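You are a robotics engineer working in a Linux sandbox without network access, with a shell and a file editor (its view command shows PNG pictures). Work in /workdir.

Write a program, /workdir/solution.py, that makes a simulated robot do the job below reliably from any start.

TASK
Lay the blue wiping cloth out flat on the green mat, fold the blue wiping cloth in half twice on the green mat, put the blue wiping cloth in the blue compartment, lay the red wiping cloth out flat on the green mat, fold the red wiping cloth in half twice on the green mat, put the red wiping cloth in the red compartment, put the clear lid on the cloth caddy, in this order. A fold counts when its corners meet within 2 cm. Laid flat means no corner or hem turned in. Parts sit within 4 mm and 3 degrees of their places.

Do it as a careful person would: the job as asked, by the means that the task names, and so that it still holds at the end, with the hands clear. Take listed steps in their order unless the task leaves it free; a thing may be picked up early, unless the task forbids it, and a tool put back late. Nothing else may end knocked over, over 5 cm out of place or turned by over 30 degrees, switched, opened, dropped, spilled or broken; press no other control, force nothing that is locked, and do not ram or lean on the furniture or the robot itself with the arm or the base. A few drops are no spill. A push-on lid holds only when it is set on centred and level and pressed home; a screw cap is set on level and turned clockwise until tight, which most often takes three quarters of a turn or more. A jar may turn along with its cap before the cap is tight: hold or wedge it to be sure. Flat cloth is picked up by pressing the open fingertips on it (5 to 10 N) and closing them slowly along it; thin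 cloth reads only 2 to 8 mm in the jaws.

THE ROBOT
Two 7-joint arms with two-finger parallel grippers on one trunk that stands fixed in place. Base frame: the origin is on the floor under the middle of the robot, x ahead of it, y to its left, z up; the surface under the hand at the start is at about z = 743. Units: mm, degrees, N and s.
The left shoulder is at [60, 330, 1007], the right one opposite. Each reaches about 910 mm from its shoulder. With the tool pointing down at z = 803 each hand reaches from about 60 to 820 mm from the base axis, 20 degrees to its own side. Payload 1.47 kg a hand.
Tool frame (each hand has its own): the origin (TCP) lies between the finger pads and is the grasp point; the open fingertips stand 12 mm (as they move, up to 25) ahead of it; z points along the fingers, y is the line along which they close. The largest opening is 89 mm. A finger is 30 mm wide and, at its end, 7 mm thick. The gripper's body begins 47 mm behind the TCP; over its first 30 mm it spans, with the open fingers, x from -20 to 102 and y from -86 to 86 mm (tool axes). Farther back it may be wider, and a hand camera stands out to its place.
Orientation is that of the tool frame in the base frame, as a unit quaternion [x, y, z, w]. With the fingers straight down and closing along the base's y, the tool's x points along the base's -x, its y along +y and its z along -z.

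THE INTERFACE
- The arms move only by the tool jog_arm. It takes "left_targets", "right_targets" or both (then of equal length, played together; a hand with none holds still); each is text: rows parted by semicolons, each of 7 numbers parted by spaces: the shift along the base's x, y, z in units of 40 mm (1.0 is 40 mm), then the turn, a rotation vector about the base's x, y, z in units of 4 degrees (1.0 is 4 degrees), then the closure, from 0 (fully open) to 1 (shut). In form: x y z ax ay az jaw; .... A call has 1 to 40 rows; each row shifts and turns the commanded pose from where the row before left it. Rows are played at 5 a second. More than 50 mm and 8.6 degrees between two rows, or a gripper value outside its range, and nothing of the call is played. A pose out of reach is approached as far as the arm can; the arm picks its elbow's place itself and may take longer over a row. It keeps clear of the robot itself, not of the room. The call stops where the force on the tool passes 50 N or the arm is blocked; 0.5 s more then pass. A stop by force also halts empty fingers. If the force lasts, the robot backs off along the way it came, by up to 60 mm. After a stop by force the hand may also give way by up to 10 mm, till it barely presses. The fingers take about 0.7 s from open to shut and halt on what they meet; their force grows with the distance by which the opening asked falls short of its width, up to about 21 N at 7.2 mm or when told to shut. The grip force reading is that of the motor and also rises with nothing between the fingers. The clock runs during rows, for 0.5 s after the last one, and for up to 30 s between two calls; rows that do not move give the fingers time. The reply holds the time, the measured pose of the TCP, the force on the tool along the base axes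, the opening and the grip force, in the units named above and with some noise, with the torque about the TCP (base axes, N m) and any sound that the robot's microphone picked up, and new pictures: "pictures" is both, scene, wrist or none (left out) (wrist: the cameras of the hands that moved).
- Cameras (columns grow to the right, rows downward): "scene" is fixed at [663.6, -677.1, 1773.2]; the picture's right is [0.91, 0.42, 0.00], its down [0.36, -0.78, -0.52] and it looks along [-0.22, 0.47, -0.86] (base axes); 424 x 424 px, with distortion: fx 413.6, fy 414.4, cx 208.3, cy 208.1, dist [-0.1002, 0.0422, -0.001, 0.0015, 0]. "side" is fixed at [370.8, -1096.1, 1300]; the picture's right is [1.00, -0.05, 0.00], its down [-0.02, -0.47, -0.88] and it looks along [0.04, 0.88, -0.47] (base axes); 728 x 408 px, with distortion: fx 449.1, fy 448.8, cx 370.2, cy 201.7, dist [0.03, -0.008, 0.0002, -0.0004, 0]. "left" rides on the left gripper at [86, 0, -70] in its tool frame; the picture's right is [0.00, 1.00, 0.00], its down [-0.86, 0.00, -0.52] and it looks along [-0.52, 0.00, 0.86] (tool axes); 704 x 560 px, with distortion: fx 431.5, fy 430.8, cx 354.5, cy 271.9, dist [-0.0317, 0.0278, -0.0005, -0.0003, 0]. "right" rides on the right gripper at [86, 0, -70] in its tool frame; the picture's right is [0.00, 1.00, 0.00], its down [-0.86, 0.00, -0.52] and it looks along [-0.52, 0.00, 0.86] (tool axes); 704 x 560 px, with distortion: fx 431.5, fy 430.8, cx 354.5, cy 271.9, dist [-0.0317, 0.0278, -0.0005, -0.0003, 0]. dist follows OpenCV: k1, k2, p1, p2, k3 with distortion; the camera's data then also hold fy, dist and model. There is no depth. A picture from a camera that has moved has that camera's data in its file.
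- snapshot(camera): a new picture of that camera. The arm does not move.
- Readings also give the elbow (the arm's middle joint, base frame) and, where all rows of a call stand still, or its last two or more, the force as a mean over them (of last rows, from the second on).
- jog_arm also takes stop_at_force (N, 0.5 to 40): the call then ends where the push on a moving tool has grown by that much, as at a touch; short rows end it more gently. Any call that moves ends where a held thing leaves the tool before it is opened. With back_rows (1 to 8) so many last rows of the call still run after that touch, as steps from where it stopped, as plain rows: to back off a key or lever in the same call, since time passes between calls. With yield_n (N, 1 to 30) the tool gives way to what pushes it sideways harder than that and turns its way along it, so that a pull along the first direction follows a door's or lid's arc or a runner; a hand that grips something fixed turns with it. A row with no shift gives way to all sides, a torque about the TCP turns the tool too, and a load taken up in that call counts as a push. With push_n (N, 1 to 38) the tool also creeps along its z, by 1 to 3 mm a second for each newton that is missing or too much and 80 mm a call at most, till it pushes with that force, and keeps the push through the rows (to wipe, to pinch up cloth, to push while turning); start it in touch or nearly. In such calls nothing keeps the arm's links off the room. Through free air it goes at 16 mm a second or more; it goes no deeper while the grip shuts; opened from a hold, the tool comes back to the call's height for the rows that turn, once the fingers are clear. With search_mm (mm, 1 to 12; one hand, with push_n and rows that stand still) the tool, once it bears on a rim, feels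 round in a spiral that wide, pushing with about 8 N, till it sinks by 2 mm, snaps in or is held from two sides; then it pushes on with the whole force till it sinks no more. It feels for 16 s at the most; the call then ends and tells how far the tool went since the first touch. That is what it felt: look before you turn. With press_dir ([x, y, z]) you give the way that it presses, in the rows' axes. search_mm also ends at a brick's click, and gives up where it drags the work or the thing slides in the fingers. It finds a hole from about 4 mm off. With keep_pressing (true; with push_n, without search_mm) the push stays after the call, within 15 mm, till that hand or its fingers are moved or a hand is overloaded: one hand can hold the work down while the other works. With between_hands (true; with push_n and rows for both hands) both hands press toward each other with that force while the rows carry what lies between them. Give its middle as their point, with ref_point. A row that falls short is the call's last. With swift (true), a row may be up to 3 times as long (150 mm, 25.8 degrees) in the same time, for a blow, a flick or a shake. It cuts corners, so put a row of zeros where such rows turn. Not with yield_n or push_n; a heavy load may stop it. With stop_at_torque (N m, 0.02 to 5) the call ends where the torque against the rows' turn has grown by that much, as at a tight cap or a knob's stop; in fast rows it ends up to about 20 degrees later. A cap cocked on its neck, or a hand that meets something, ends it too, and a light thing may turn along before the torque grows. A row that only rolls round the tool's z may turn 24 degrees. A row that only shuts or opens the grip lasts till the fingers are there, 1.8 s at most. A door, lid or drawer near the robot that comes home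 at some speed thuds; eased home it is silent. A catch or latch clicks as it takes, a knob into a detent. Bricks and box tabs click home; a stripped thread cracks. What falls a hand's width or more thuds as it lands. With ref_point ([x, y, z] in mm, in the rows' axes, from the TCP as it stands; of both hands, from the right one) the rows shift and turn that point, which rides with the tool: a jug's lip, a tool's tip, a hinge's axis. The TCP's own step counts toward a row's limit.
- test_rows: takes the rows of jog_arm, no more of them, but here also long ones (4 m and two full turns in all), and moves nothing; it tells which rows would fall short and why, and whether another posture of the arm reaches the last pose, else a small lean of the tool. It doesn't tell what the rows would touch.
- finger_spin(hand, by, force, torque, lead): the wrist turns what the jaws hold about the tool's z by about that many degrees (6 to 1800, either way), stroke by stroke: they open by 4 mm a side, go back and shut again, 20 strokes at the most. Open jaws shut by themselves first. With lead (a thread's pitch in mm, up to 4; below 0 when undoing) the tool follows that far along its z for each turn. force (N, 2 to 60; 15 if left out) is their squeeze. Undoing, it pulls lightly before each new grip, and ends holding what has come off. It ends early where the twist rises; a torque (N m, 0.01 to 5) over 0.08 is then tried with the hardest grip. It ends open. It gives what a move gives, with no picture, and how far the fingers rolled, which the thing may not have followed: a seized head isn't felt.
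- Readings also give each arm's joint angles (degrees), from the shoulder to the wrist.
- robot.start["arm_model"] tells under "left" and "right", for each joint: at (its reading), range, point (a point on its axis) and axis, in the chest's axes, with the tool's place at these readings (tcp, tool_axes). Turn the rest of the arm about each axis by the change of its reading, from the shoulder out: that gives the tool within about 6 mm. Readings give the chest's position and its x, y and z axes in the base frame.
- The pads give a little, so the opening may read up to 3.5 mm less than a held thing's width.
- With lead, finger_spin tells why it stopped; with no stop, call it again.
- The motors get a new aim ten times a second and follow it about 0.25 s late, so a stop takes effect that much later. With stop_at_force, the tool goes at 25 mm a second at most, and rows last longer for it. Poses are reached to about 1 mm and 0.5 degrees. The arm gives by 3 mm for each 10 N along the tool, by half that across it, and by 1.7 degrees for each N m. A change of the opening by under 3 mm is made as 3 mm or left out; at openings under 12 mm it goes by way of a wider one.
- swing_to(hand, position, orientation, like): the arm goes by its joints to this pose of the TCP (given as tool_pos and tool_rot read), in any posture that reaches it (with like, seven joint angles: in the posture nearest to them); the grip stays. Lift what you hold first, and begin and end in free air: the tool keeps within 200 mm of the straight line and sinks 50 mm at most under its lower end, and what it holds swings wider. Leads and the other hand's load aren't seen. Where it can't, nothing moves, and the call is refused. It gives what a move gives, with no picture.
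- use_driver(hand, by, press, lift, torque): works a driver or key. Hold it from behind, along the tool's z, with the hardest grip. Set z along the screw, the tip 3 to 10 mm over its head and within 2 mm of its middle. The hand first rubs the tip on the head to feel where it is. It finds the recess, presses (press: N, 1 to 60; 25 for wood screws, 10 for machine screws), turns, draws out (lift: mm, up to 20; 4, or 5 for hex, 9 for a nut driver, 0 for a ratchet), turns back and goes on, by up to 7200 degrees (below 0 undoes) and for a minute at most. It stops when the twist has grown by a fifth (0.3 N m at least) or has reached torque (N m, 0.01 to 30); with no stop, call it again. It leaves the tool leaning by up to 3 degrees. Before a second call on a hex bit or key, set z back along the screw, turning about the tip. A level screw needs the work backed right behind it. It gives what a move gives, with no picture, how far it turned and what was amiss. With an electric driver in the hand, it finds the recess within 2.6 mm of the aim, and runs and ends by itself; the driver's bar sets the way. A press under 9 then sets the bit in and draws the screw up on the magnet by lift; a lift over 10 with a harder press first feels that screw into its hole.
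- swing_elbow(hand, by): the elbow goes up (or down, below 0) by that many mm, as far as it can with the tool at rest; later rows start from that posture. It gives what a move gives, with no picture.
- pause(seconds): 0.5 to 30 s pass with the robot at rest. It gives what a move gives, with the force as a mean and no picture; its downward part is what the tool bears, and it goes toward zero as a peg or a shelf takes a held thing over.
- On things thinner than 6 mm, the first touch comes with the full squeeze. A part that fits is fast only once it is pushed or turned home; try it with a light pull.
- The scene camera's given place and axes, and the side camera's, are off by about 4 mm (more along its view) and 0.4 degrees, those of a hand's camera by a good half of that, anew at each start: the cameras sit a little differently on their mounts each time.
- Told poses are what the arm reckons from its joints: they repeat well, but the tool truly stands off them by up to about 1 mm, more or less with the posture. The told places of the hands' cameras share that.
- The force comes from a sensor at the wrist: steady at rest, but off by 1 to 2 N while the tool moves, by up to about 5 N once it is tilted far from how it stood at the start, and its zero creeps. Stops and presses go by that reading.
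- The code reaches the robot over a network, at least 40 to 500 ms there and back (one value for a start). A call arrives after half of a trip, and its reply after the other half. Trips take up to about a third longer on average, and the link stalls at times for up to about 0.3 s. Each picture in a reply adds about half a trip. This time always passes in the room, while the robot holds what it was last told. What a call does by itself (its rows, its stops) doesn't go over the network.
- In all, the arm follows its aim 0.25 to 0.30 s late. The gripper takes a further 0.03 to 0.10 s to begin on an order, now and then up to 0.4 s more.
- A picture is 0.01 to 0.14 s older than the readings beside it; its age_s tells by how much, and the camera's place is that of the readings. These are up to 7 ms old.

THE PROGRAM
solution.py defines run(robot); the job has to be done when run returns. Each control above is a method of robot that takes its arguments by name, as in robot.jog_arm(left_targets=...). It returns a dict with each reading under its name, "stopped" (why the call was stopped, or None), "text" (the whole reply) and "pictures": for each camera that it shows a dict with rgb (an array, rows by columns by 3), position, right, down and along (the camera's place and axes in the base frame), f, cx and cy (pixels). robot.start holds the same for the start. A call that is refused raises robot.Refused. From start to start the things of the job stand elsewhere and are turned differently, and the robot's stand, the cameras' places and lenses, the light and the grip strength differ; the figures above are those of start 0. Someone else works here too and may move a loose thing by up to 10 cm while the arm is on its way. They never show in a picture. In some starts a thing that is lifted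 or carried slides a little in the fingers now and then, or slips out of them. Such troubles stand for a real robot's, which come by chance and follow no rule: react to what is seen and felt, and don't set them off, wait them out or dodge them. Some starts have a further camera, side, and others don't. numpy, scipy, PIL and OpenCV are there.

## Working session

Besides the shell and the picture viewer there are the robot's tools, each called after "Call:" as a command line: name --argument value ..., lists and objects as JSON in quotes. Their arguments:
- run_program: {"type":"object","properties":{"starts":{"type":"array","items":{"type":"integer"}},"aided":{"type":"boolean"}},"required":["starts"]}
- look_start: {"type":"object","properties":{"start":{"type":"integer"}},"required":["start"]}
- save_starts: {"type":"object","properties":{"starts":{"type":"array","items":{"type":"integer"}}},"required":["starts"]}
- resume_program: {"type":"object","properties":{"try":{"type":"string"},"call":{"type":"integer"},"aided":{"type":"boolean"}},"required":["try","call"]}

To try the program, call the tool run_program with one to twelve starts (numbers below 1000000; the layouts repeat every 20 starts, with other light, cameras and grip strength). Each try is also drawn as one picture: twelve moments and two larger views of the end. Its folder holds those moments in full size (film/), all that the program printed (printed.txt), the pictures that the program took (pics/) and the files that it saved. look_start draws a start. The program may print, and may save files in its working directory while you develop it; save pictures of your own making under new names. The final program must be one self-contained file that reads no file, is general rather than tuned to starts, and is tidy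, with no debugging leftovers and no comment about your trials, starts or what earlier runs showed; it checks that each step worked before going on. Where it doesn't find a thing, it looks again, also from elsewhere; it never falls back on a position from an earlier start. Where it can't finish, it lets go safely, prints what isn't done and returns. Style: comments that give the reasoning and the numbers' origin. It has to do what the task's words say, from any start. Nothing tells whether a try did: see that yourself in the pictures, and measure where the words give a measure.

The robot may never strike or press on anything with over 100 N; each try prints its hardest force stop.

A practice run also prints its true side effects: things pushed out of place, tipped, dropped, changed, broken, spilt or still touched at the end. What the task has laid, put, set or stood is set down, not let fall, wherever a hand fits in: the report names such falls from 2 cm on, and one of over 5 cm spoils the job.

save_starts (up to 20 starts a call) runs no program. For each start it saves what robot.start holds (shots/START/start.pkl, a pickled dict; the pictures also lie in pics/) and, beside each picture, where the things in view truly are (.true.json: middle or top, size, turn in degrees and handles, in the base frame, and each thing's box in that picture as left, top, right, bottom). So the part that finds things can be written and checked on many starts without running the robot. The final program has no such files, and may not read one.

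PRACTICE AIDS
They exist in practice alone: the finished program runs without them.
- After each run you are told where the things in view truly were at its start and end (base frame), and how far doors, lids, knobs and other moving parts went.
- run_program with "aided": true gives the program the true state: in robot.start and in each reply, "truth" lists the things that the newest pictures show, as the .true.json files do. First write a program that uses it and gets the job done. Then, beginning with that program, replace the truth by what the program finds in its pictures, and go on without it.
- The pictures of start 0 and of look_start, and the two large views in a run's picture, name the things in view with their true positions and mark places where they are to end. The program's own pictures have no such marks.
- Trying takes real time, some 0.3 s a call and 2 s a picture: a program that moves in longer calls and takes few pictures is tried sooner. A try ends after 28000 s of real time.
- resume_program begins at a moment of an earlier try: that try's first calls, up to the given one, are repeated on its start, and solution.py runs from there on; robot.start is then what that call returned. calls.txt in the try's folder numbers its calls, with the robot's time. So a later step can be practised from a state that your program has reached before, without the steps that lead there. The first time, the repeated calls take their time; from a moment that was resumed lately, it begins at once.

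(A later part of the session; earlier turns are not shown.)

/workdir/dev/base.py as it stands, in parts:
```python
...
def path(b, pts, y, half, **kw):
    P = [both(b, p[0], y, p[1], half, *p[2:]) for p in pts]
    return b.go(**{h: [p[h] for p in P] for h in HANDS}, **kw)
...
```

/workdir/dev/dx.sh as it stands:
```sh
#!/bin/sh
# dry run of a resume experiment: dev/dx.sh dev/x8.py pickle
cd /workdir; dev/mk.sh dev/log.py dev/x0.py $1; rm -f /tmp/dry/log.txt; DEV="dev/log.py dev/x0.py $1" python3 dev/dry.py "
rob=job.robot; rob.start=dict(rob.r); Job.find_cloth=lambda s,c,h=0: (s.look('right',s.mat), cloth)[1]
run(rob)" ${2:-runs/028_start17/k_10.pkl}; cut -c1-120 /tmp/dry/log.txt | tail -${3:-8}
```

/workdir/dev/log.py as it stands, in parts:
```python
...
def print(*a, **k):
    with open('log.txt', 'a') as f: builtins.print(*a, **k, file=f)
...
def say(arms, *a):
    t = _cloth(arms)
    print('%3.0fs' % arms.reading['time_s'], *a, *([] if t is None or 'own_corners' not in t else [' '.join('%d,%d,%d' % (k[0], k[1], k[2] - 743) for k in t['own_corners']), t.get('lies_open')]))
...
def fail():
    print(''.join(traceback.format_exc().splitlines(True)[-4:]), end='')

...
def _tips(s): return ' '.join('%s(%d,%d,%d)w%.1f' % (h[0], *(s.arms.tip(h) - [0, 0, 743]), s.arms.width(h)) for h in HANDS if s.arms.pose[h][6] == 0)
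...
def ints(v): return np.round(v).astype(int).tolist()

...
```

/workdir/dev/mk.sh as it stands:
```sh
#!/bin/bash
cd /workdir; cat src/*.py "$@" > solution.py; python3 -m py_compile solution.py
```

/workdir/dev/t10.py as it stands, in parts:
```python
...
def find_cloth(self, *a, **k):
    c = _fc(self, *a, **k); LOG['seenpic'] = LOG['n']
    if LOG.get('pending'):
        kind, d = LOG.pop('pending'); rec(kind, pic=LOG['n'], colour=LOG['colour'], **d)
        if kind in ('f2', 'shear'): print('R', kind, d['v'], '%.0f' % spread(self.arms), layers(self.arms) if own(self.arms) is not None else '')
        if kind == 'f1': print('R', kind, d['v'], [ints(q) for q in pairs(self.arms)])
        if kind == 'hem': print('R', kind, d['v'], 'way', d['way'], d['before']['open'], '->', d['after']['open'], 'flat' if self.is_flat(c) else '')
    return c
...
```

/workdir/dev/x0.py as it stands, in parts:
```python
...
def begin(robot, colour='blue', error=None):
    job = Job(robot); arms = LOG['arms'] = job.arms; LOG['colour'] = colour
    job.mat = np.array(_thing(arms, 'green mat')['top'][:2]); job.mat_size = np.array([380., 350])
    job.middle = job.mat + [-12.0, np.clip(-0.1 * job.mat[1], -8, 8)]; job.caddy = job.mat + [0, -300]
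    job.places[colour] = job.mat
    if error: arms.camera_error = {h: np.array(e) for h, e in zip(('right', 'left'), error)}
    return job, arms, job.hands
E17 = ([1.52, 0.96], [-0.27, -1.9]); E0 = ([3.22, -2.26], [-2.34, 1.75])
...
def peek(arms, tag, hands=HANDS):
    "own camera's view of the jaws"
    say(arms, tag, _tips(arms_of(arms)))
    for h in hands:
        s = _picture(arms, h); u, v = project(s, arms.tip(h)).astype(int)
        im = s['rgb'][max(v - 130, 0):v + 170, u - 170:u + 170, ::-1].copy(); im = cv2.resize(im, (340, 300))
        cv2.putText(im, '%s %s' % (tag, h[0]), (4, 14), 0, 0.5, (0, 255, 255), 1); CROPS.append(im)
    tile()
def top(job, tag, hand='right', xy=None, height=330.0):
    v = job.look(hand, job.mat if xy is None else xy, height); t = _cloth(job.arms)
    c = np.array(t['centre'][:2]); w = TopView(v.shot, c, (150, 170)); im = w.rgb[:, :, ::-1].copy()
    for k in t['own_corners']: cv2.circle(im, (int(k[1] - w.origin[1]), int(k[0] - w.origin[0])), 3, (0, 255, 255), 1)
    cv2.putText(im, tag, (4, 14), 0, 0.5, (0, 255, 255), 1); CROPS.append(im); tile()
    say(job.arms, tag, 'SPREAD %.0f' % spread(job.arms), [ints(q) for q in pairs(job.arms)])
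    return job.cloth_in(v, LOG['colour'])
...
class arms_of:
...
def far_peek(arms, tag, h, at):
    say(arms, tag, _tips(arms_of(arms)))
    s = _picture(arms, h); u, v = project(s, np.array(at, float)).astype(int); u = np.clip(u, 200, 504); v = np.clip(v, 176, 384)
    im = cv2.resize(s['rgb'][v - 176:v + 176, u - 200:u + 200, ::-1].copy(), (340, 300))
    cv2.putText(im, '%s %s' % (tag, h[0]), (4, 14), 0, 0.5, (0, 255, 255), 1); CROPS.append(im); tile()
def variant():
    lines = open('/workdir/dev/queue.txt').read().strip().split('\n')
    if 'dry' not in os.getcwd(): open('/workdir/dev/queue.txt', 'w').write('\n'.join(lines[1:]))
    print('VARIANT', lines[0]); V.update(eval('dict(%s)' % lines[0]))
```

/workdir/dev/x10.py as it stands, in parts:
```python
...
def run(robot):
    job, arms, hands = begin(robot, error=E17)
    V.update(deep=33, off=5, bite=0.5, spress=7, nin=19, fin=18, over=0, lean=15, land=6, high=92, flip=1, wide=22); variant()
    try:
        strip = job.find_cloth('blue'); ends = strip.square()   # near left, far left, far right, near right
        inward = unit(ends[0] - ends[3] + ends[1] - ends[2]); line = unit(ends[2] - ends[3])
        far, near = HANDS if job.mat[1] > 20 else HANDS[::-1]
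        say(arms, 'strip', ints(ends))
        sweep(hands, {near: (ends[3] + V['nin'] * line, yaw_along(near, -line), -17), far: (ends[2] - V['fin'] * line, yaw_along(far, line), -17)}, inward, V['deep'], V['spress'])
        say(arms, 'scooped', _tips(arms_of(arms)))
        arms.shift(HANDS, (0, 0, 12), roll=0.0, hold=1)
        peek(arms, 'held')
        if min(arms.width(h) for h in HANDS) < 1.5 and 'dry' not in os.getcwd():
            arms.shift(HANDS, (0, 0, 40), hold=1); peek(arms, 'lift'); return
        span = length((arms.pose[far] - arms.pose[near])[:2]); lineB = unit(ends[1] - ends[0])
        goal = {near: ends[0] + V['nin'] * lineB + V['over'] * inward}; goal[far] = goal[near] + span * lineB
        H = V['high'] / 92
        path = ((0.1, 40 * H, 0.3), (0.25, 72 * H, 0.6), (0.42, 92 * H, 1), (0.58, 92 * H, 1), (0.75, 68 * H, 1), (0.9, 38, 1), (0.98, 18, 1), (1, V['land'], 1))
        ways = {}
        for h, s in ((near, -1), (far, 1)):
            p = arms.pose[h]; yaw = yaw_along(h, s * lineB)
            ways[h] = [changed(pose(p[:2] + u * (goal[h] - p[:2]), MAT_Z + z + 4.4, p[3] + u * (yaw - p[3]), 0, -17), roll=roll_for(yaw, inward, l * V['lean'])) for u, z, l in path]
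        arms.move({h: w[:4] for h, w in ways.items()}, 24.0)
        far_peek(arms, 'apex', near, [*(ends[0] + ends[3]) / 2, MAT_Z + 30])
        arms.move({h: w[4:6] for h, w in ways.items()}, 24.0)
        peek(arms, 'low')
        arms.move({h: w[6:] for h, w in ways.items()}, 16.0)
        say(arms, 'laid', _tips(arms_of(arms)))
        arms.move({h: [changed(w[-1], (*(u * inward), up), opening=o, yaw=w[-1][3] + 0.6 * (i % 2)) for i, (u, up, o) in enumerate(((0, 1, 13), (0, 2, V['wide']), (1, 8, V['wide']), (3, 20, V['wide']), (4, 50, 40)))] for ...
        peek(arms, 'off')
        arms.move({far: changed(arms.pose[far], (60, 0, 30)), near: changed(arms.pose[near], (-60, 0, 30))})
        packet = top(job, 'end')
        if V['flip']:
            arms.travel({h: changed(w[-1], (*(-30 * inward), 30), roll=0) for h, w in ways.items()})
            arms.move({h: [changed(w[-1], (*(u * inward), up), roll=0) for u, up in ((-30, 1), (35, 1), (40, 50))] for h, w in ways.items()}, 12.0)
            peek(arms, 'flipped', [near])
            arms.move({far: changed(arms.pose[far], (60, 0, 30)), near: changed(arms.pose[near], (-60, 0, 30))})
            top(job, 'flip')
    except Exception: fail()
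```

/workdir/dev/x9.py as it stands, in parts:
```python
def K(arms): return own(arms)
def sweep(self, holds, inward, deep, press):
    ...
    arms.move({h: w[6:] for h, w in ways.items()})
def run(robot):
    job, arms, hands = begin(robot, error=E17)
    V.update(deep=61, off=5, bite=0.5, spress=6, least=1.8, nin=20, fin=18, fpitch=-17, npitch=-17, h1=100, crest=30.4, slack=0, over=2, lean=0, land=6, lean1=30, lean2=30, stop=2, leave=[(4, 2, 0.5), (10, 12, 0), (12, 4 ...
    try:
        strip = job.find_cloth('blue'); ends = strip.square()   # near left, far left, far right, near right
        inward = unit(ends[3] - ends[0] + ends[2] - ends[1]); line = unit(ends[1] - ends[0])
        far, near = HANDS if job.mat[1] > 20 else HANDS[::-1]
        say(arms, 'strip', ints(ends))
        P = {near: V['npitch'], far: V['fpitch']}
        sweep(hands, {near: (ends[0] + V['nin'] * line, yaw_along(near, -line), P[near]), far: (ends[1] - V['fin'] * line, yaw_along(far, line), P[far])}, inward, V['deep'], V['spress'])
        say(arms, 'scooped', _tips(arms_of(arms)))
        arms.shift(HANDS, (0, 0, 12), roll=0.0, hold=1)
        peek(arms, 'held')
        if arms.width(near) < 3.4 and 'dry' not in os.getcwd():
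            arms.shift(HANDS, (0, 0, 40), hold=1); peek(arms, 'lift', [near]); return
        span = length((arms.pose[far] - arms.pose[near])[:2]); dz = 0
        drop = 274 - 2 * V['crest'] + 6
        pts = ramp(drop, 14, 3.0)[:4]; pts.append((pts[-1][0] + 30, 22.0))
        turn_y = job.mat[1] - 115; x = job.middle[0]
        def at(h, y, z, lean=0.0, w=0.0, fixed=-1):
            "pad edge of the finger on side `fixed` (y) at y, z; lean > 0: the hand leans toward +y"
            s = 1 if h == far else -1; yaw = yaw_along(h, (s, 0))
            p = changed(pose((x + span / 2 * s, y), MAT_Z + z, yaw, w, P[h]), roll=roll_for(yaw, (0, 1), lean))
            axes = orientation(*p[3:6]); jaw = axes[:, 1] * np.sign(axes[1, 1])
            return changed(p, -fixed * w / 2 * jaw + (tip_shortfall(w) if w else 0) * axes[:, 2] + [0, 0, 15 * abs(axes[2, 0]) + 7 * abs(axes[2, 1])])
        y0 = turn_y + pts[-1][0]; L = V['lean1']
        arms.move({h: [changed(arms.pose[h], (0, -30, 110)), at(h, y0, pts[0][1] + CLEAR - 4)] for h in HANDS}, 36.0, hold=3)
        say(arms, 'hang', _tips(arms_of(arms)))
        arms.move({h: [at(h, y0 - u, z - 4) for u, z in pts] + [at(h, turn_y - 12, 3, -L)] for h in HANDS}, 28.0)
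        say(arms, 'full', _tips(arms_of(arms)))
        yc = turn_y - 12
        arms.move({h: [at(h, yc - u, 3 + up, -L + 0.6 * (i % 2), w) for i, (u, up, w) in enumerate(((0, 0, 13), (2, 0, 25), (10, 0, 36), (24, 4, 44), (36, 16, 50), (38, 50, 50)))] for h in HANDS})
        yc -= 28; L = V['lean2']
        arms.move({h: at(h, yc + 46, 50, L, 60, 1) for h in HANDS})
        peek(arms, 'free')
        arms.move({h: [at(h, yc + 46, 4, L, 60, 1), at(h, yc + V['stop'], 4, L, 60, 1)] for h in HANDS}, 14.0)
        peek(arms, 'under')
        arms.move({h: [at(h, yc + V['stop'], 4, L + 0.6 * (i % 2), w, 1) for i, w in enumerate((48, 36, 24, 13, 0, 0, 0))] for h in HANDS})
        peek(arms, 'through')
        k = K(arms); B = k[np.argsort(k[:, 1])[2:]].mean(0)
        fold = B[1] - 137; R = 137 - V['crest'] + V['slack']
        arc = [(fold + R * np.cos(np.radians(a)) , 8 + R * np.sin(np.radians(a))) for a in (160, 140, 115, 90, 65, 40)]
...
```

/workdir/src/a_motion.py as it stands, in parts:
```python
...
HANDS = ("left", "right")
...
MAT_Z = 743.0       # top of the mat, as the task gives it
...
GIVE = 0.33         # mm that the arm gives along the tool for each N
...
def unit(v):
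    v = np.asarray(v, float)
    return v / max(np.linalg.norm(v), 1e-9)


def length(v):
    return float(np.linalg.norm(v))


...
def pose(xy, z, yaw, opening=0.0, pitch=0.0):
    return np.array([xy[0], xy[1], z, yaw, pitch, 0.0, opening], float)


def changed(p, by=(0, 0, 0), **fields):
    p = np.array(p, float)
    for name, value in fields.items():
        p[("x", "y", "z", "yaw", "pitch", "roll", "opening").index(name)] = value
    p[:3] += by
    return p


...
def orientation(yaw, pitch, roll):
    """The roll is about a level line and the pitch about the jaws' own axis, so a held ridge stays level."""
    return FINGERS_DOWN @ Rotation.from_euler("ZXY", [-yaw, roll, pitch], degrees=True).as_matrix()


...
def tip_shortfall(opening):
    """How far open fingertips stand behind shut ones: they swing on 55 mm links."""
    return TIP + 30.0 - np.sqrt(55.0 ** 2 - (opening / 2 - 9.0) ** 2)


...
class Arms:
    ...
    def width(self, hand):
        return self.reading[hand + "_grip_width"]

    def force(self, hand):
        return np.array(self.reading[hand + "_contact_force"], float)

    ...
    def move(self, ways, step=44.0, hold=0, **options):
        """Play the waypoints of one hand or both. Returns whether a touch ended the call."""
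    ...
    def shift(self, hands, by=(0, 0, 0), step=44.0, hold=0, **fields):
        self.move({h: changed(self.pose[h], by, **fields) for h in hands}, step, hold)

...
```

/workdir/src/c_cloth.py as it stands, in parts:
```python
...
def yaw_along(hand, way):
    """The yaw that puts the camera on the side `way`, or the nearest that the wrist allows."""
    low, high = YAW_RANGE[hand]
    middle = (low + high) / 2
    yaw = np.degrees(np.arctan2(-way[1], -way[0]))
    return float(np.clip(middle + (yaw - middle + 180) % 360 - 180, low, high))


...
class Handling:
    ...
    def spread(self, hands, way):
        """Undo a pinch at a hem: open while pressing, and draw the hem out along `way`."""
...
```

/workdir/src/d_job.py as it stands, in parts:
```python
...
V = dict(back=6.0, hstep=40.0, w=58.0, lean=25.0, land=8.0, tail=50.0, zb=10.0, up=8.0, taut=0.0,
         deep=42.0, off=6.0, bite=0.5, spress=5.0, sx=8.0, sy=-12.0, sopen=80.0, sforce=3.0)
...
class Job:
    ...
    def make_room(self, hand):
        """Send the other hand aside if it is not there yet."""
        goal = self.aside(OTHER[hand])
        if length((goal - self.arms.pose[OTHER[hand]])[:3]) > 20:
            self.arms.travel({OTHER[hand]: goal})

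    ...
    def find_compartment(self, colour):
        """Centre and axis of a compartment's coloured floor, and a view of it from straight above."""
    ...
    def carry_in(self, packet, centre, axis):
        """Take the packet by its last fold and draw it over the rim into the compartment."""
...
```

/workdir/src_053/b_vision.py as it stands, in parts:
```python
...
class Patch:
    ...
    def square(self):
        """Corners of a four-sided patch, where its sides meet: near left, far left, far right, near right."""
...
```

View /workdir/runs/060_start17/crops.png

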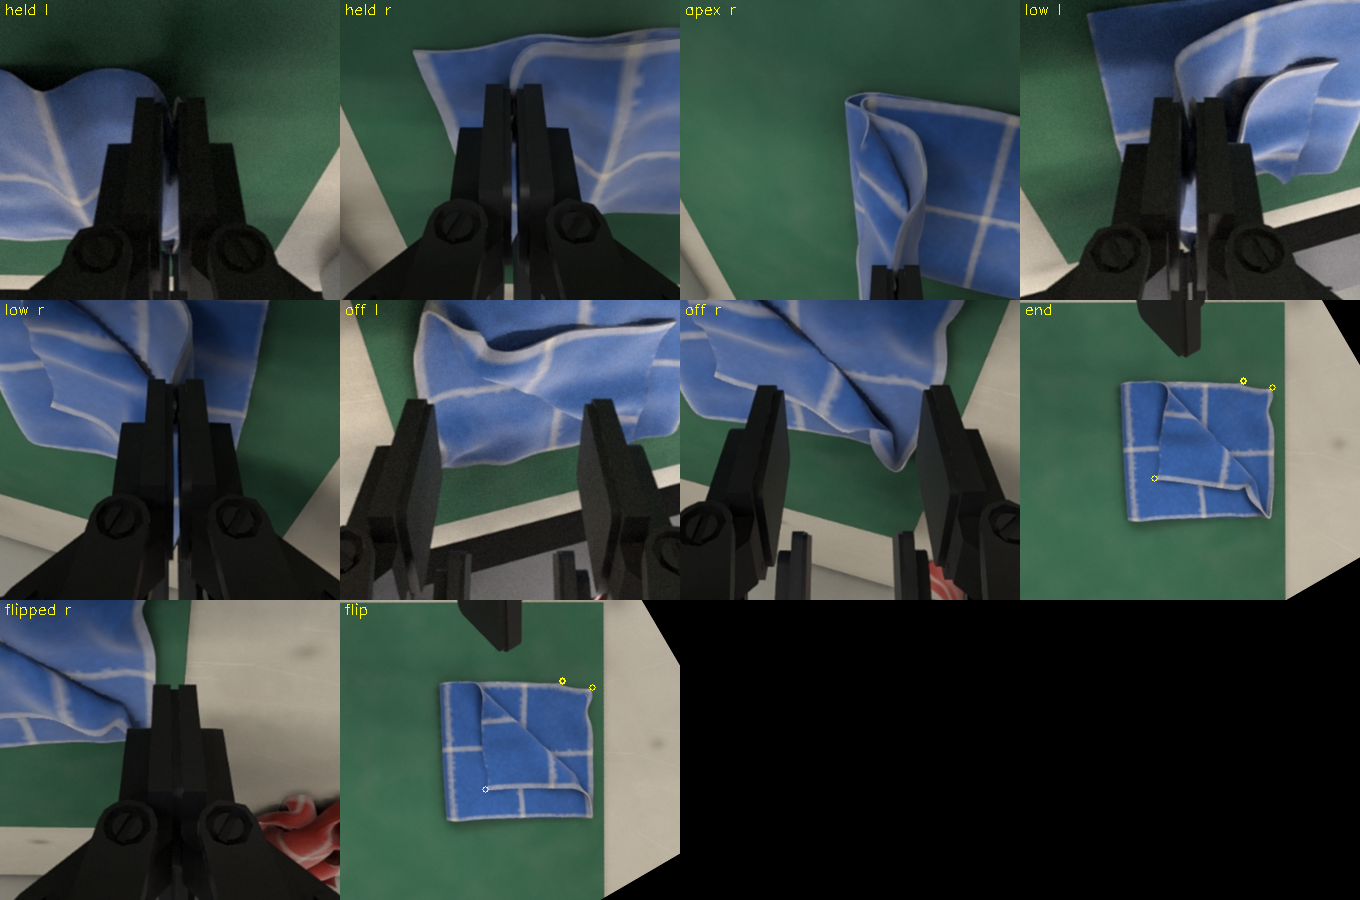

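```bash
cd /workdir
python3 - <<'E'
s=open('dev/x10.py').read()
s=s.replace("if min(arms.width(h) for h in HANDS) < 1.5 and","if min(arms.width(h) for h in HANDS) < 3.2 and")
s=s.replace("""        far_peek(arms, 'apex', near, [*(ends[0] + ends[3]) / 2, MAT_Z + 30])
""","")
s=s.replace("""        if V['flip']:""","""        if V['flip'] and spread(arms) > 20:""")
open('dev/x10.py','w').write(s)
E
echo "deep=47, spress=10, bite=0.2, over=-45" > dev/queue.txt; dev/dx.sh dev/x10.py
```

```text
uns/028_start17/k_10.pkl ok 0s
 27s low l(503,161,42)w2.0 r(403,159,42)w2.0 388,-51,6 385,-51,1 384,222,1 384,221,3 0.5
 28s laid l(503,180,10)w2.0 r(403,177,10)w2.0 388,-51,6 385,-51,1 384,222,1 384,221,3 0.5
 30s off  388,-51,6 385,-51,1 384,222,1 384,221,3 0.5
 36s pic 3 right 388,-51,6 385,-51,1 384,222,1 384,221,3 0.5
 36s end SPREAD 273 [[0, 1, -2], [-3, 0, -5]] 388,-51,6 385,-51,1 384,222,1 384,221,3 0.5
 45s flipped l(502,220,60)w2.0 r(403,217,60)w2.0 388,-51,6 385,-51,1 384,222,1 384,221,3 0.5
 51s pic 4 right 388,-51,6 385,-51,1 384,222,1 384,221,3 0.5
 51s flip SPREAD 273 [[0, 1, -2], [-3, 0, -5]] 388,-51,6 385,-51,1 384,222,1 384,221,3 0.5
```

Call:
resume_program --try "028_start17" --call 57 --aided true

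```text
start 17: the program ran to its end; ended at 200 s after 31 calls; force stops 0; side effects: none; picture: runs/061_start17/film.png
truly, at the start (base frame, mm): blue wiping cloth middle [405.0, 321.0, 760.0], its own corners [[373.0, 414.0, 741.0], [381.0, 323.0, 741.0], [357.0, 247.0, 753.0], [505.0, 359.0, 742.0]], 28% lying open; green mat top [489.0, 95.0, 743.0], turned -90.0 degrees; blue compartment top [394.0, -210.0, 744.0], turned -90.0 degrees; red wiping cloth middle [690.0, 369.0, 758.0], its own corners [[601.0, 394.0, 756.0], [668.0, 355.0, 741.0], [662.0, 307.0, 744.0], [713.0, 466.0, 741.0]], 24% lying open; red compartment top [575.0, -210.0, 744.0], turned -90.0 degrees; clear lid middle [540.0, -446.0, 758.0], turned 99.0 degrees; cloth caddy middle [484.0, -210.0, 765.0], turned -90.0 degrees
truly, at the end (base frame, mm): blue wiping cloth middle [446.0, 199.0, 748.0], its own corners [[392.0, 267.0, 765.0], [390.0, 256.0, 762.0], [391.0, 276.0, 744.0], [391.0, 275.0, 746.0]], 26% lying open; green mat top [489.0, 95.0, 743.0], turned -90.0 degrees; blue compartment top [394.0, -210.0, 744.0], turned -90.0 degrees; red wiping cloth middle [690.0, 369.0, 758.0], its own corners [[601.0, 394.0, 756.0], [668.0, 355.0, 741.0], [662.0, 307.0, 744.0], [713.0, 466.0, 741.0]], 24% lying open; red compartment top [575.0, -210.0, 744.0], turned -90.0 degrees; clear lid middle [540.0, -446.0, 758.0], turned 99.0 degrees; cloth caddy middle [484.0, -210.0, 765.0], turned -90.0 degrees
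```

```bash
cd /workdir && cat runs/061_start17/log.txt
```

```text
clock 13:02:23
VARIANT deep=47, spress=10, bite=0.2, over=-45
147s pic 1 right 388,-51,6 385,-51,1 384,222,1 384,221,3 0.5
     seen sides [135, 275, 137, 270] cut 5 dent 4 skew -5 area 0.480 at [454, 87] +0
147s strip [[384, 222], [522, 225], [523, -49], [387, -51]] 388,-51,6 385,-51,1 384,222,1 384,221,3 0.5
     heights [{'right': np.float64(2.1), 'left': np.float64(0.8)}, {'right': np.float64(-0.2), 'left': np.float64(-0.2)}]
166s    part [[-1, -4, 9], [-1, -3, 6]] 389,-33,4 386,-33,1 385,219,1 385,218,3 0.48
168s scooped l(505,-4,4)w4.8 r(407,-1,6)w6.5 389,-5,10 388,-5,2 385,219,1 385,219,3 0.43
169s held l(505,-2,13)w4.8 r(406,-2,15)w5.4 388,-6,20 387,-6,12 385,219,1 385,219,3 0.42
174s low l(502,160,42)w4.8 r(403,159,42)w5.4 385,158,48 384,156,39 385,219,1 385,218,3 0.26
175s laid l(503,179,9)w4.8 r(403,177,10)w5.4 386,176,16 384,174,7 382,217,1 382,216,3 0.26
178s off  384,213,21 385,193,21 383,223,1 383,223,3 0.25
184s pic 2 right 384,213,21 385,193,21 383,223,1 383,223,3 0.25
184s end SPREAD 36 [[0, 0, -2], [1, -20, 0]] 384,213,21 385,193,21 383,223,1 383,223,3 0.25
193s flipped l(503,220,60)w0.0 r(403,217,60)w0.0 392,267,22 390,256,19 391,276,1 391,275,3 0.26
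200s pic 3 right 392,267,22 390,256,19 391,276,1 391,275,3 0.26
200s flip SPREAD 27 [[0, 1, -2], [-2, -11, -3]] 392,267,22 390,256,19 391,276,1 391,275,3 0.26
```

View /workdir/runs/061_start17/crops.png

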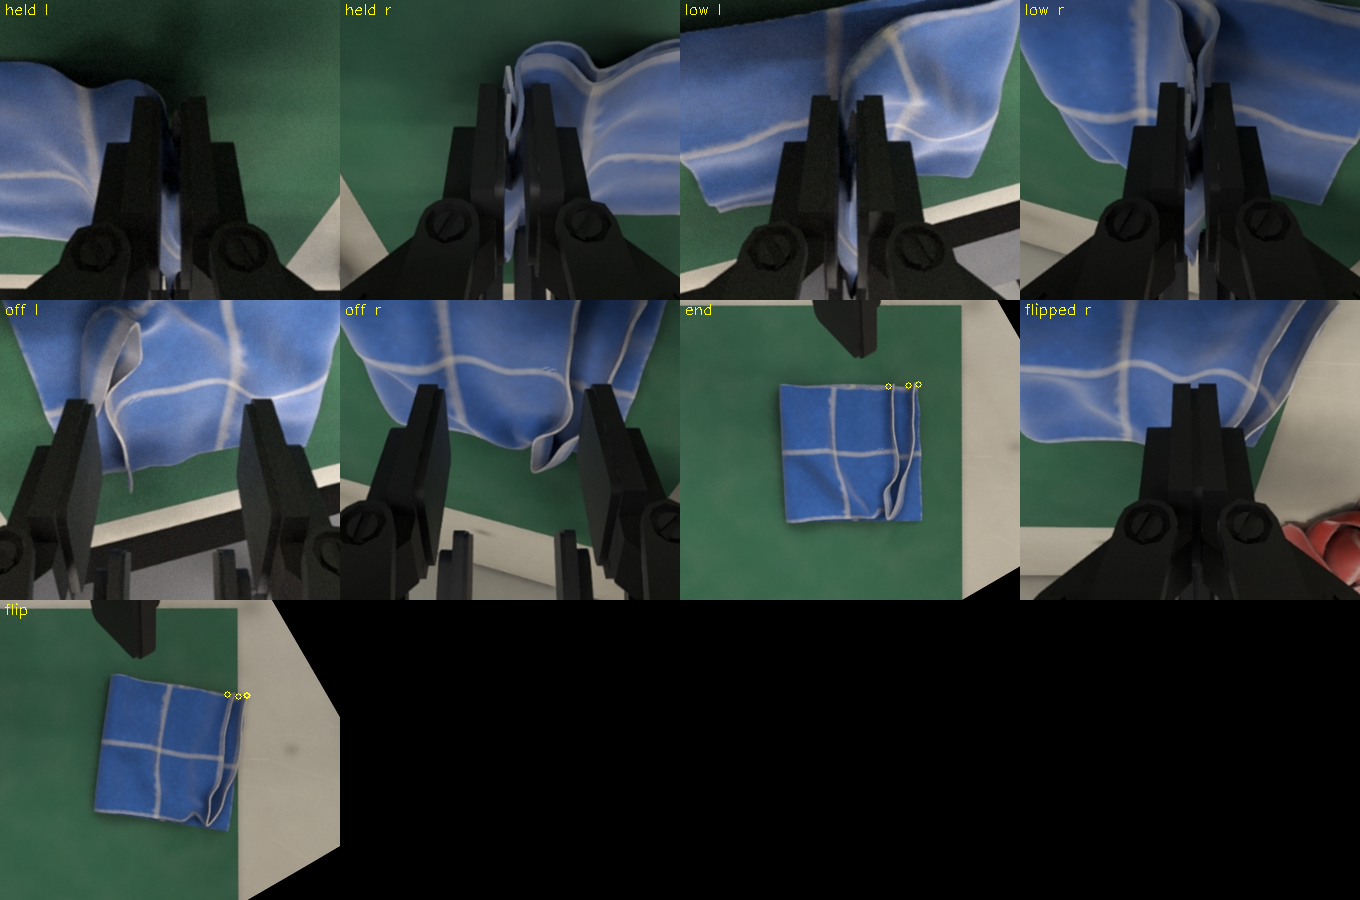

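```bash
cd /workdir
python3 - <<'E'
s=open('dev/x10.py').read()
a=s.index("        arms.move({far: changed(arms.pose[far], (60, 0, 30))"); 
s=s[:a]+'''        def straddle(xy, z, way, yaw, w, rise):
            roll = -roll_for(yaw, way, 1.0) * np.degrees(np.arcsin(rise / (max(w, 20.0) + 5)))
            axes = orientation(yaw, -17, roll); jaw = axes[:, 1] * np.sign(axes[:2, 1] @ way)
            tip = [*xy, z + 15 * abs(axes[2, 0]) + 7 * max(jaw[2], 0)] + w / 2 * jaw + tip_shortfall(max(w, 0.01)) * axes[:, 2]
            return changed(pose(tip, tip[2], yaw, w, -17), roll=roll)
        def iron(back, wide, rise, press, hold):
            A = {h: w[-1][:2] - back * inward for h, w in ways.items()}; Y = {h: w[-1][3] for h, w in ways.items()}
            z = MAT_Z + V['stack']
            arms.move({h: [straddle(A[h], z + 40, inward, Y[h], 0, rise), straddle(A[h], z + 40, inward, Y[h] + 0.6, 0, rise), straddle(A[h], z + 8, inward, Y[h], 0, rise), straddle(A[h], z - 1, inward, Y[h], 0, rise)] for h in HANDS}, 20.0, hold=1)
            say(arms, '  anchored', [ints(arms.force(h)) for h in HANDS])
            arms.move({h: [straddle(A[h], z - 1, inward, Y[h] + 0.6 * (i % 2), w, rise) for i, w in enumerate([*np.linspace(13, wide, 5), wide])] + [straddle(A[h], z - GIVE * press, inward, Y[h], wide, -0.3)] for h in HANDS}, hold=hold)
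            peek(arms, 'iron', [near]); print('      force', [ints(arms.force(h)) for h in HANDS])
            arms.move({h: [changed(arms.pose[h], (0, 0, up)) for up in (8, 45)] for h in HANDS})
            peek(arms, 'ironed')
        iron(6, V['iwide'], 3, 7, 3)
        if spread(arms) > 17: iron(6, V['iwide'] - 8, 3, 14, 20)
        arms.move({far: changed(arms.pose[far], (60, 0, 30)), near: changed(arms.pose[near], (-60, 0, 30))})
        packet = top(job, 'end')
        if V['stow'] and spread(arms) < 30:
            V.update(deep=42, off=6, bite=0, spress=7)
            centre, axis, _ = job.find_compartment('blue'); job.carry_in(packet, centre, axis); top(job, 'in', xy=centre)
    except Exception: fail()
'''
s=s.replace("flip=1, wide=22","stack=4.3, iwide=40, stow=1, wide=22").replace("        peek(arms, 'low')\n","").replace("peek(arms, 'held')","peek(arms, 'held', [near])").replace("peek(arms, 'off')","peek(arms, 'off', [far])")
open('dev/x11.py','w').write(s)
E
echo "deep=47, spress=10, bite=0.2, over=-43" > dev/queue.txt; dev/dx.sh dev/x11.py runs/028_start17/k_10.pkl 14
python3 - <<'E'
import sys; sys.path.insert(0,'/workdir')
exec(open('/workdir/src/a_motion.py').read()); 
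def roll_for(yaw, way, lean): return lean * np.sign(np.array([-np.sin(np.radians(yaw)), np.cos(np.radians(yaw))]) @ way)
for yaw in (0,-180,180):
  way=np.array([0,1.]); roll=-roll_for(yaw,way,1.0)*10; ax=orientation(yaw,-17,roll); jaw=ax[:,1]*np.sign(ax[:2,1]@way); print(yaw,jaw.round(2))
print(tip_shortfall(0),tip_shortfall(13),tip_shortfall(40))
E
```

```text
uns/028_start17/k_10.pkl ok 0s
 22s scooped l(504,-2,6)w2.0 r(405,-3,6)w2.0 388,-51,6 385,-51,1 384,222,1 384,221,3 0.5
 23s held l(504,-2,14)w2.0 r(405,-3,14)w2.0 388,-51,6 385,-51,1 384,222,1 384,221,3 0.5
 28s laid l(503,182,10)w2.0 r(403,179,10)w2.0 388,-51,6 385,-51,1 384,222,1 384,221,3 0.5
 30s off  388,-51,6 385,-51,1 384,222,1 384,221,3 0.5
 32s   anchored [[0, 0, 0], [0, 0, 0]] 388,-51,6 385,-51,1 384,222,1 384,221,3 0.5
 35s iron  388,-51,6 385,-51,1 384,222,1 384,221,3 0.5
      force [[0, 0, 0], [0, 0, 0]]
 36s ironed  388,-51,6 385,-51,1 384,222,1 384,221,3 0.5
 38s   anchored [[0, 0, 0], [0, 0, 0]] 388,-51,6 385,-51,1 384,222,1 384,221,3 0.5
 44s iron  388,-51,6 385,-51,1 384,222,1 384,221,3 0.5
      force [[0, 0, 7], [0, 0, 7]]
 46s ironed  388,-51,6 385,-51,1 384,222,1 384,221,3 0.5
 52s pic 3 right 388,-51,6 385,-51,1 384,222,1 384,221,3 0.5
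 52s end SPREAD 273 [[0, 1, -2], [-3, 0, -5]] 388,-51,6 385,-51,1 384,222,1 384,221,3 0.5
0 [0.   0.98 0.17]
-180 [-0.    0.98  0.17]
180 [0.   0.98 0.17]
0.2413601349978549 -0.4431524395897739 0.6112256587700813
```

```bash
cd /workdir && cat dev/queue.txt && ls runs | tail -2 && grep -c "def straddle" solution.py
```

```text
deep=47, spress=10, bite=0.2, over=-43
060_start17
061_start17
1
```

Call:
resume_program --try "028_start17" --call 57 --aided true

```text
start 17: the program ran to its end; ended at 169 s after 15 calls; force stops 0; side effects: wiper blue is still touched; picture: runs/062_start17/film.png
truly, at the start (base frame, mm): blue wiping cloth middle [405.0, 321.0, 760.0], its own corners [[373.0, 414.0, 741.0], [381.0, 323.0, 741.0], [357.0, 247.0, 753.0], [505.0, 359.0, 742.0]], 28% lying open; green mat top [489.0, 95.0, 743.0], turned -90.0 degrees; blue compartment top [394.0, -210.0, 744.0], turned -90.0 degrees; red wiping cloth middle [690.0, 369.0, 758.0], its own corners [[601.0, 394.0, 756.0], [668.0, 355.0, 741.0], [662.0, 307.0, 744.0], [713.0, 466.0, 741.0]], 24% lying open; red compartment top [575.0, -210.0, 744.0], turned -90.0 degrees; clear lid middle [540.0, -446.0, 758.0], turned 99.0 degrees; cloth caddy middle [484.0, -210.0, 765.0], turned -90.0 degrees
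truly, at the end (base frame, mm): blue wiping cloth middle [448.0, 83.0, 760.0], its own corners [[388.0, -6.0, 803.0], [385.0, -5.0, 795.0], [388.0, 214.0, 744.0], [388.0, 213.0, 746.0]], 41% lying open; green mat top [489.0, 95.0, 743.0], turned -90.0 degrees; blue compartment top [394.0, -210.0, 744.0], turned -90.0 degrees; red wiping cloth middle [690.0, 369.0, 758.0], its own corners [[601.0, 394.0, 756.0], [668.0, 355.0, 741.0], [662.0, 307.0, 744.0], [713.0, 466.0, 741.0]], 24% lying open; red compartment top [575.0, -210.0, 744.0], turned -90.0 degrees; clear lid middle [540.0, -446.0, 758.0], turned 99.0 degrees; cloth caddy middle [484.0, -210.0, 765.0], turned -90.0 degrees
```

```bash
cd /workdir && cat runs/062_start17/log.txt
```

```text
clock 13:13:18
VARIANT deep=47, spress=10, bite=0.2, over=-43
147s pic 1 right 388,-51,6 385,-51,1 384,222,1 384,221,3 0.5
     seen sides [134, 275, 137, 269] cut 5 dent 3 skew -4 area 0.479 at [454, 87] +0
147s strip [[384, 222], [521, 225], [523, -49], [386, -51]] 388,-51,6 385,-51,1 384,222,1 384,221,3 0.5
     heights [{'right': np.float64(1.6), 'left': np.float64(1.1)}, {'right': np.float64(-0.2), 'left': np.float64(-0.3)}]
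164s    part [[-1, -3, 8], [0, -3, 6]] 389,-33,4 386,-33,1 387,218,1 387,217,3 0.49
166s scooped l(504,-5,4)w10.9 r(407,-2,6)w3.7 390,-6,12 387,-5,3 387,219,1 387,218,3 0.44
167s held l(503,-2,13)w10.9 r(406,-3,14)w3.1 388,-6,21 386,-6,12 388,221,1 388,220,3 0.42
168s lift l(503,-2,53)w10.9 r(405,-3,54)w3.1 388,-6,60 385,-6,51 388,214,1 388,213,3 0.41
```

View /workdir/runs/062_start17/crops.png

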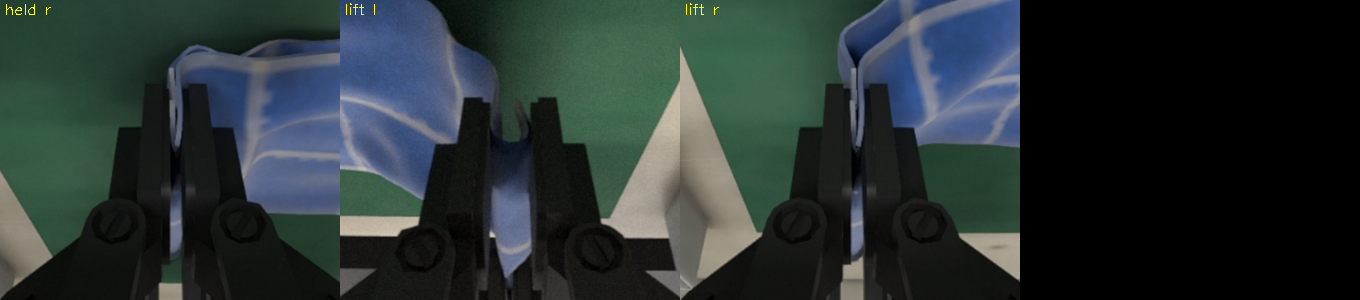

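```bash
cd /workdir; sed -i 's/for h in HANDS) < 3.2 and/for h in HANDS) < 2.3 and/' dev/x11.py; echo "deep=47, spress=10, bite=0.2, over=-43" > dev/queue.txt; dev/dx.sh dev/x11.py runs/028_start17/k_10.pkl 2
```

```text
uns/028_start17/k_10.pkl ok 0s
 52s pic 3 right 388,-51,6 385,-51,1 384,222,1 384,221,3 0.5
 52s end SPREAD 273 [[0, 1, -2], [-3, 0, -5]] 388,-51,6 385,-51,1 384,222,1 384,221,3 0.5
```

Call:
resume_program --try "028_start17" --call 57 --aided true

```text
start 17: the program ran to its end; ended at 225 s after 47 calls; force stops 0; side effects: none; picture: runs/063_start17/film.png
truly, at the start (base frame, mm): blue wiping cloth middle [405.0, 321.0, 760.0], its own corners [[373.0, 414.0, 741.0], [381.0, 323.0, 741.0], [357.0, 247.0, 753.0], [505.0, 359.0, 742.0]], 28% lying open; green mat top [489.0, 95.0, 743.0], turned -90.0 degrees; blue compartment top [394.0, -210.0, 744.0], turned -90.0 degrees; red wiping cloth middle [690.0, 369.0, 758.0], its own corners [[601.0, 394.0, 756.0], [668.0, 355.0, 741.0], [662.0, 307.0, 744.0], [713.0, 466.0, 741.0]], 24% lying open; red compartment top [575.0, -210.0, 744.0], turned -90.0 degrees; clear lid middle [540.0, -446.0, 758.0], turned 99.0 degrees; cloth caddy middle [484.0, -210.0, 765.0], turned -90.0 degrees
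truly, at the end (base frame, mm): blue wiping cloth middle [391.0, -213.0, 749.0], its own corners [[326.0, -153.0, 761.0], [325.0, -164.0, 760.0], [327.0, -140.0, 746.0], [328.0, -141.0, 751.0]], 27% lying open; green mat top [489.0, 95.0, 743.0], turned -90.0 degrees; blue compartment top [393.0, -210.0, 744.0], turned -90.0 degrees; red wiping cloth middle [690.0, 369.0, 758.0], its own corners [[601.0, 394.0, 756.0], [668.0, 355.0, 741.0], [662.0, 307.0, 744.0], [713.0, 466.0, 741.0]], 24% lying open; red compartment top [574.0, -210.0, 744.0], turned -90.0 degrees; clear lid middle [540.0, -446.0, 758.0], turned 99.0 degrees; cloth caddy middle [484.0, -210.0, 765.0], turned -90.0 degrees
```

```bash
cd /workdir && cat runs/063_start17/log.txt
```

```text
clock 13:15:53
VARIANT deep=47, spress=10, bite=0.2, over=-43
147s pic 1 right 388,-51,6 385,-51,1 384,222,1 384,221,3 0.5
     seen sides [134, 275, 137, 269] cut 5 dent 3 skew -4 area 0.479 at [454, 87] +0
147s strip [[384, 222], [521, 225], [523, -49], [386, -51]] 388,-51,6 385,-51,1 384,222,1 384,221,3 0.5
     heights [{'right': np.float64(1.6), 'left': np.float64(1.1)}, {'right': np.float64(-0.2), 'left': np.float64(-0.3)}]
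164s    part [[-1, -3, 8], [0, -3, 6]] 389,-34,4 386,-34,1 385,220,1 384,219,3 0.48
166s scooped l(504,-5,4)w9.2 r(407,-2,6)w3.1 390,-6,10 387,-5,3 385,222,1 385,221,3 0.42
167s held l(503,-2,13)w8.5 r(406,-3,14)w3.1 389,-6,19 386,-5,11 385,223,1 385,222,3 0.42
172s laid l(502,181,10)w8.5 r(403,180,11)w3.1 386,179,16 384,177,9 393,235,1 393,234,3 0.25
174s off  386,213,24 391,208,26 394,243,1 394,242,3 0.26
177s   anchored [[0, 0, 0], [0, 0, 1]] 386,212,23 390,208,25 394,243,1 394,242,3 0.26
179s iron  380,235,18 389,230,6 377,240,1 377,240,3 0.25
      force [[0, 0, 1], [0, 0, 4]]
181s ironed  379,237,20 385,225,18 376,240,1 376,239,3 0.26
183s   anchored [[-1, 0, 1], [0, 0, 2]] 379,238,20 386,223,21 376,240,1 376,240,3 0.26
189s iron  380,241,17 384,229,13 376,241,1 376,241,3 0.26
      force [[0, 0, 4], [0, 0, 6]]
191s ironed  379,239,19 382,225,18 375,239,1 375,239,3 0.26
198s pic 2 right 379,239,19 382,225,17 375,239,1 375,239,3 0.26
198s end SPREAD 22 [[0, 0, -2], [3, -14, -2]] 379,239,19 382,225,17 375,239,1 375,239,3 0.26
201s pic 3 right 379,239,19 382,225,17 375,239,1 375,239,3 0.26
201s >> carry_in 379,239,19 382,225,17 375,239,1 375,239,3 0.26
     scoop [ 3.5 -0.1] 6.1 [-0.4 -1.1  5.5]
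224s pic 4 right 326,-153,18 325,-164,17 327,-140,3 328,-141,8 0.27
224s in SPREAD 28 [[-1, 1, -5], [-1, -11, -1]] 326,-153,18 325,-164,17 327,-140,3 328,-141,8 0.27
```

View /workdir/runs/063_start17/crops.png

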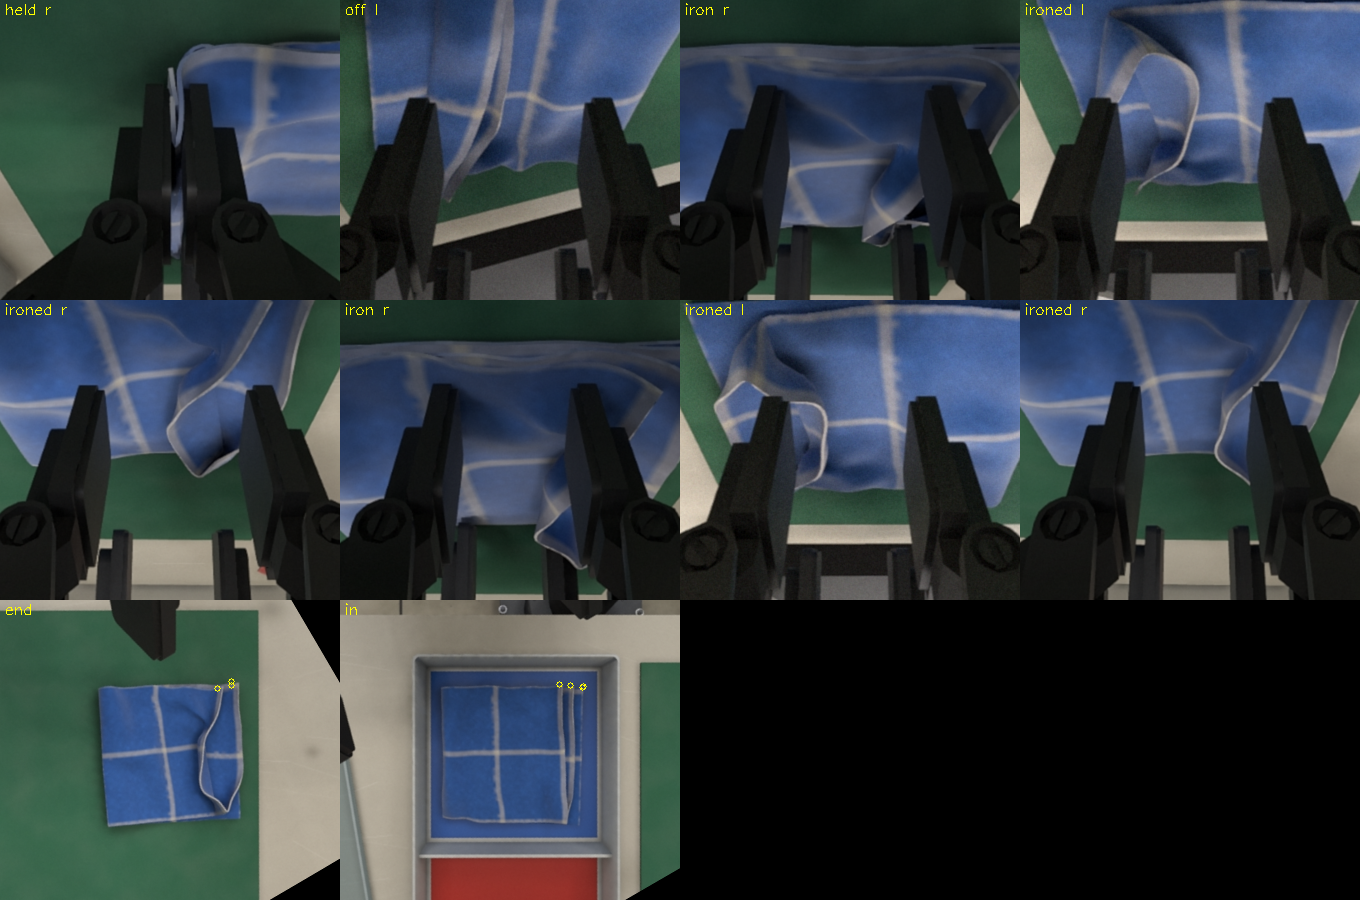

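```bash
cd /workdir
python3 - <<'E'
s=open('dev/x9.py').read()
head=s[:s.index('def run(robot):')]
open('dev/x12.py','w').write(head+'''def run(robot):
    job, arms, hands = begin(robot, error=E17)
    V.update(deep=47, off=5, bite=0.2, spress=10, xoff=0, over=-45, lean=10, land=9, high=92, wide=22, stow=1); variant()
    try:
        strip = job.find_cloth('blue'); ends = strip.square()   # near left, far left, far right, near right
        inward = unit(ends[0] - ends[3] + ends[1] - ends[2]); line = unit(ends[2] - ends[3]); lineB = unit(ends[1] - ends[0])
        h = 'left' if job.mat[1] > 20 else 'right'
        say(arms, 'strip', ints(ends))
        job.make_room(h)
        inset = length(ends[2] - ends[3]) / 2 + V['xoff']
        sweep(hands, {h: (ends[3] + inset * line, yaw_along(h, line), 0)}, inward, V['deep'], V['spress'])
        say(arms, 'scooped', _tips(arms_of(arms)))
        arms.shift([h], (0, 0, 12), roll=0.0, hold=1)
        peek(arms, 'held', [h])
        k = K(arms)
        if np.sort(k[:, 1])[0] < ends[3][1] + 8 and 'dry' not in os.getcwd():
            arms.shift([h], (0, 0, 40), hold=1); peek(arms, 'lift', [h])
        goal = ends[0] + inset * lineB + V['over'] * inward
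        H = V['high'] / 92
        path = ((0.1, 40 * H, 0.3), (0.25, 72 * H, 0.6), (0.42, 92 * H, 1), (0.58, 92 * H, 1), (0.75, 72 * H, 1), (0.9, 44, 1), (0.98, 22, 1), (1, V['land'], 1))
        p = arms.pose[h]; yaw = yaw_along(h, lineB)
        w = [changed(pose(p[:2] + u * (goal - p[:2]), MAT_Z + z, p[3] + u * (yaw - p[3])), roll=roll_for(yaw, inward, l * V['lean'])) for u, z, l in path]
        arms.move({h: w[:6]}, 24.0)
        peek(arms, 'low', [h])
        arms.move({h: w[6:]}, 16.0)
        peek(arms, 'laid', [h])
        arms.move({h: [changed(w[-1], (*(u * inward), up), opening=o, yaw=w[-1][3] + 0.6 * (i % 2)) for i, (u, up, o) in enumerate(((0, 1, 13), (0, 2, V['wide']), (1, 8, V['wide']), (3, 20, V['wide']), (4, 50, 40)))]})
        peek(arms, 'off', [h])
        packet = top(job, 'end', h)
        if V['stow'] and spread(arms) < 24:
            V.update(deep=42, off=6, bite=0, spress=7)
            centre, axis, _ = job.find_compartment('blue'); job.carry_in(packet, centre, axis); top(job, 'in', xy=centre)
    except Exception: fail()
''')
E
echo "deep=47" > dev/queue.txt; dev/dx.sh dev/x12.py runs/028_start17/k_10.pkl 8
```

```text
uns/028_start17/k_10.pkl ok 0s
 22s    part [[0, 0, 16]] 388,-51,6 385,-51,1 384,222,1 384,221,3 0.5
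 24s scooped l(454,-3,1)w2.0 388,-51,6 385,-51,1 384,222,1 384,221,3 0.5
 25s held l(454,-3,10)w2.0 388,-51,6 385,-51,1 384,222,1 384,221,3 0.5
 28s low l(453,160,43)w2.0 388,-51,6 385,-51,1 384,222,1 384,221,3 0.5
 30s laid l(452,179,8)w2.0 388,-51,6 385,-51,1 384,222,1 384,221,3 0.5
 31s off  388,-51,6 385,-51,1 384,222,1 384,221,3 0.5
 35s pic 3 left 388,-51,6 385,-51,1 384,222,1 384,221,3 0.5
 35s end SPREAD 273 [[0, 1, -2], [-3, 0, -5]] 388,-51,6 385,-51,1 384,222,1 384,221,3 0.5
```

Call:
resume_program --try "028_start17" --call 57 --aided true

```text
start 17: the program ran to its end; ended at 175 s after 20 calls; force stops 0; side effects: none; picture: runs/064_start17/film.png
truly, at the start (base frame, mm): blue wiping cloth middle [405.0, 321.0, 760.0], its own corners [[373.0, 414.0, 741.0], [381.0, 323.0, 741.0], [357.0, 247.0, 753.0], [505.0, 359.0, 742.0]], 28% lying open; green mat top [489.0, 95.0, 743.0], turned -90.0 degrees; blue compartment top [394.0, -210.0, 744.0], turned -90.0 degrees; red wiping cloth middle [690.0, 369.0, 758.0], its own corners [[601.0, 394.0, 756.0], [668.0, 355.0, 741.0], [662.0, 307.0, 744.0], [713.0, 466.0, 741.0]], 24% lying open; red compartment top [575.0, -210.0, 744.0], turned -90.0 degrees; clear lid middle [540.0, -446.0, 758.0], turned 99.0 degrees; cloth caddy middle [484.0, -210.0, 765.0], turned -90.0 degrees
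truly, at the end (base frame, mm): blue wiping cloth middle [451.0, 161.0, 750.0], its own corners [[389.0, 167.0, 763.0], [406.0, 141.0, 750.0], [389.0, 229.0, 744.0], [389.0, 228.0, 746.0]], 24% lying open; green mat top [489.0, 95.0, 743.0], turned -90.0 degrees; blue compartment top [394.0, -210.0, 744.0], turned -90.0 degrees; red wiping cloth middle [690.0, 369.0, 758.0], its own corners [[601.0, 394.0, 756.0], [668.0, 355.0, 741.0], [662.0, 307.0, 744.0], [713.0, 466.0, 741.0]], 24% lying open; red compartment top [575.0, -210.0, 744.0], turned -90.0 degrees; clear lid middle [540.0, -446.0, 758.0], turned 99.0 degrees; cloth caddy middle [484.0, -210.0, 765.0], turned -90.0 degrees
```

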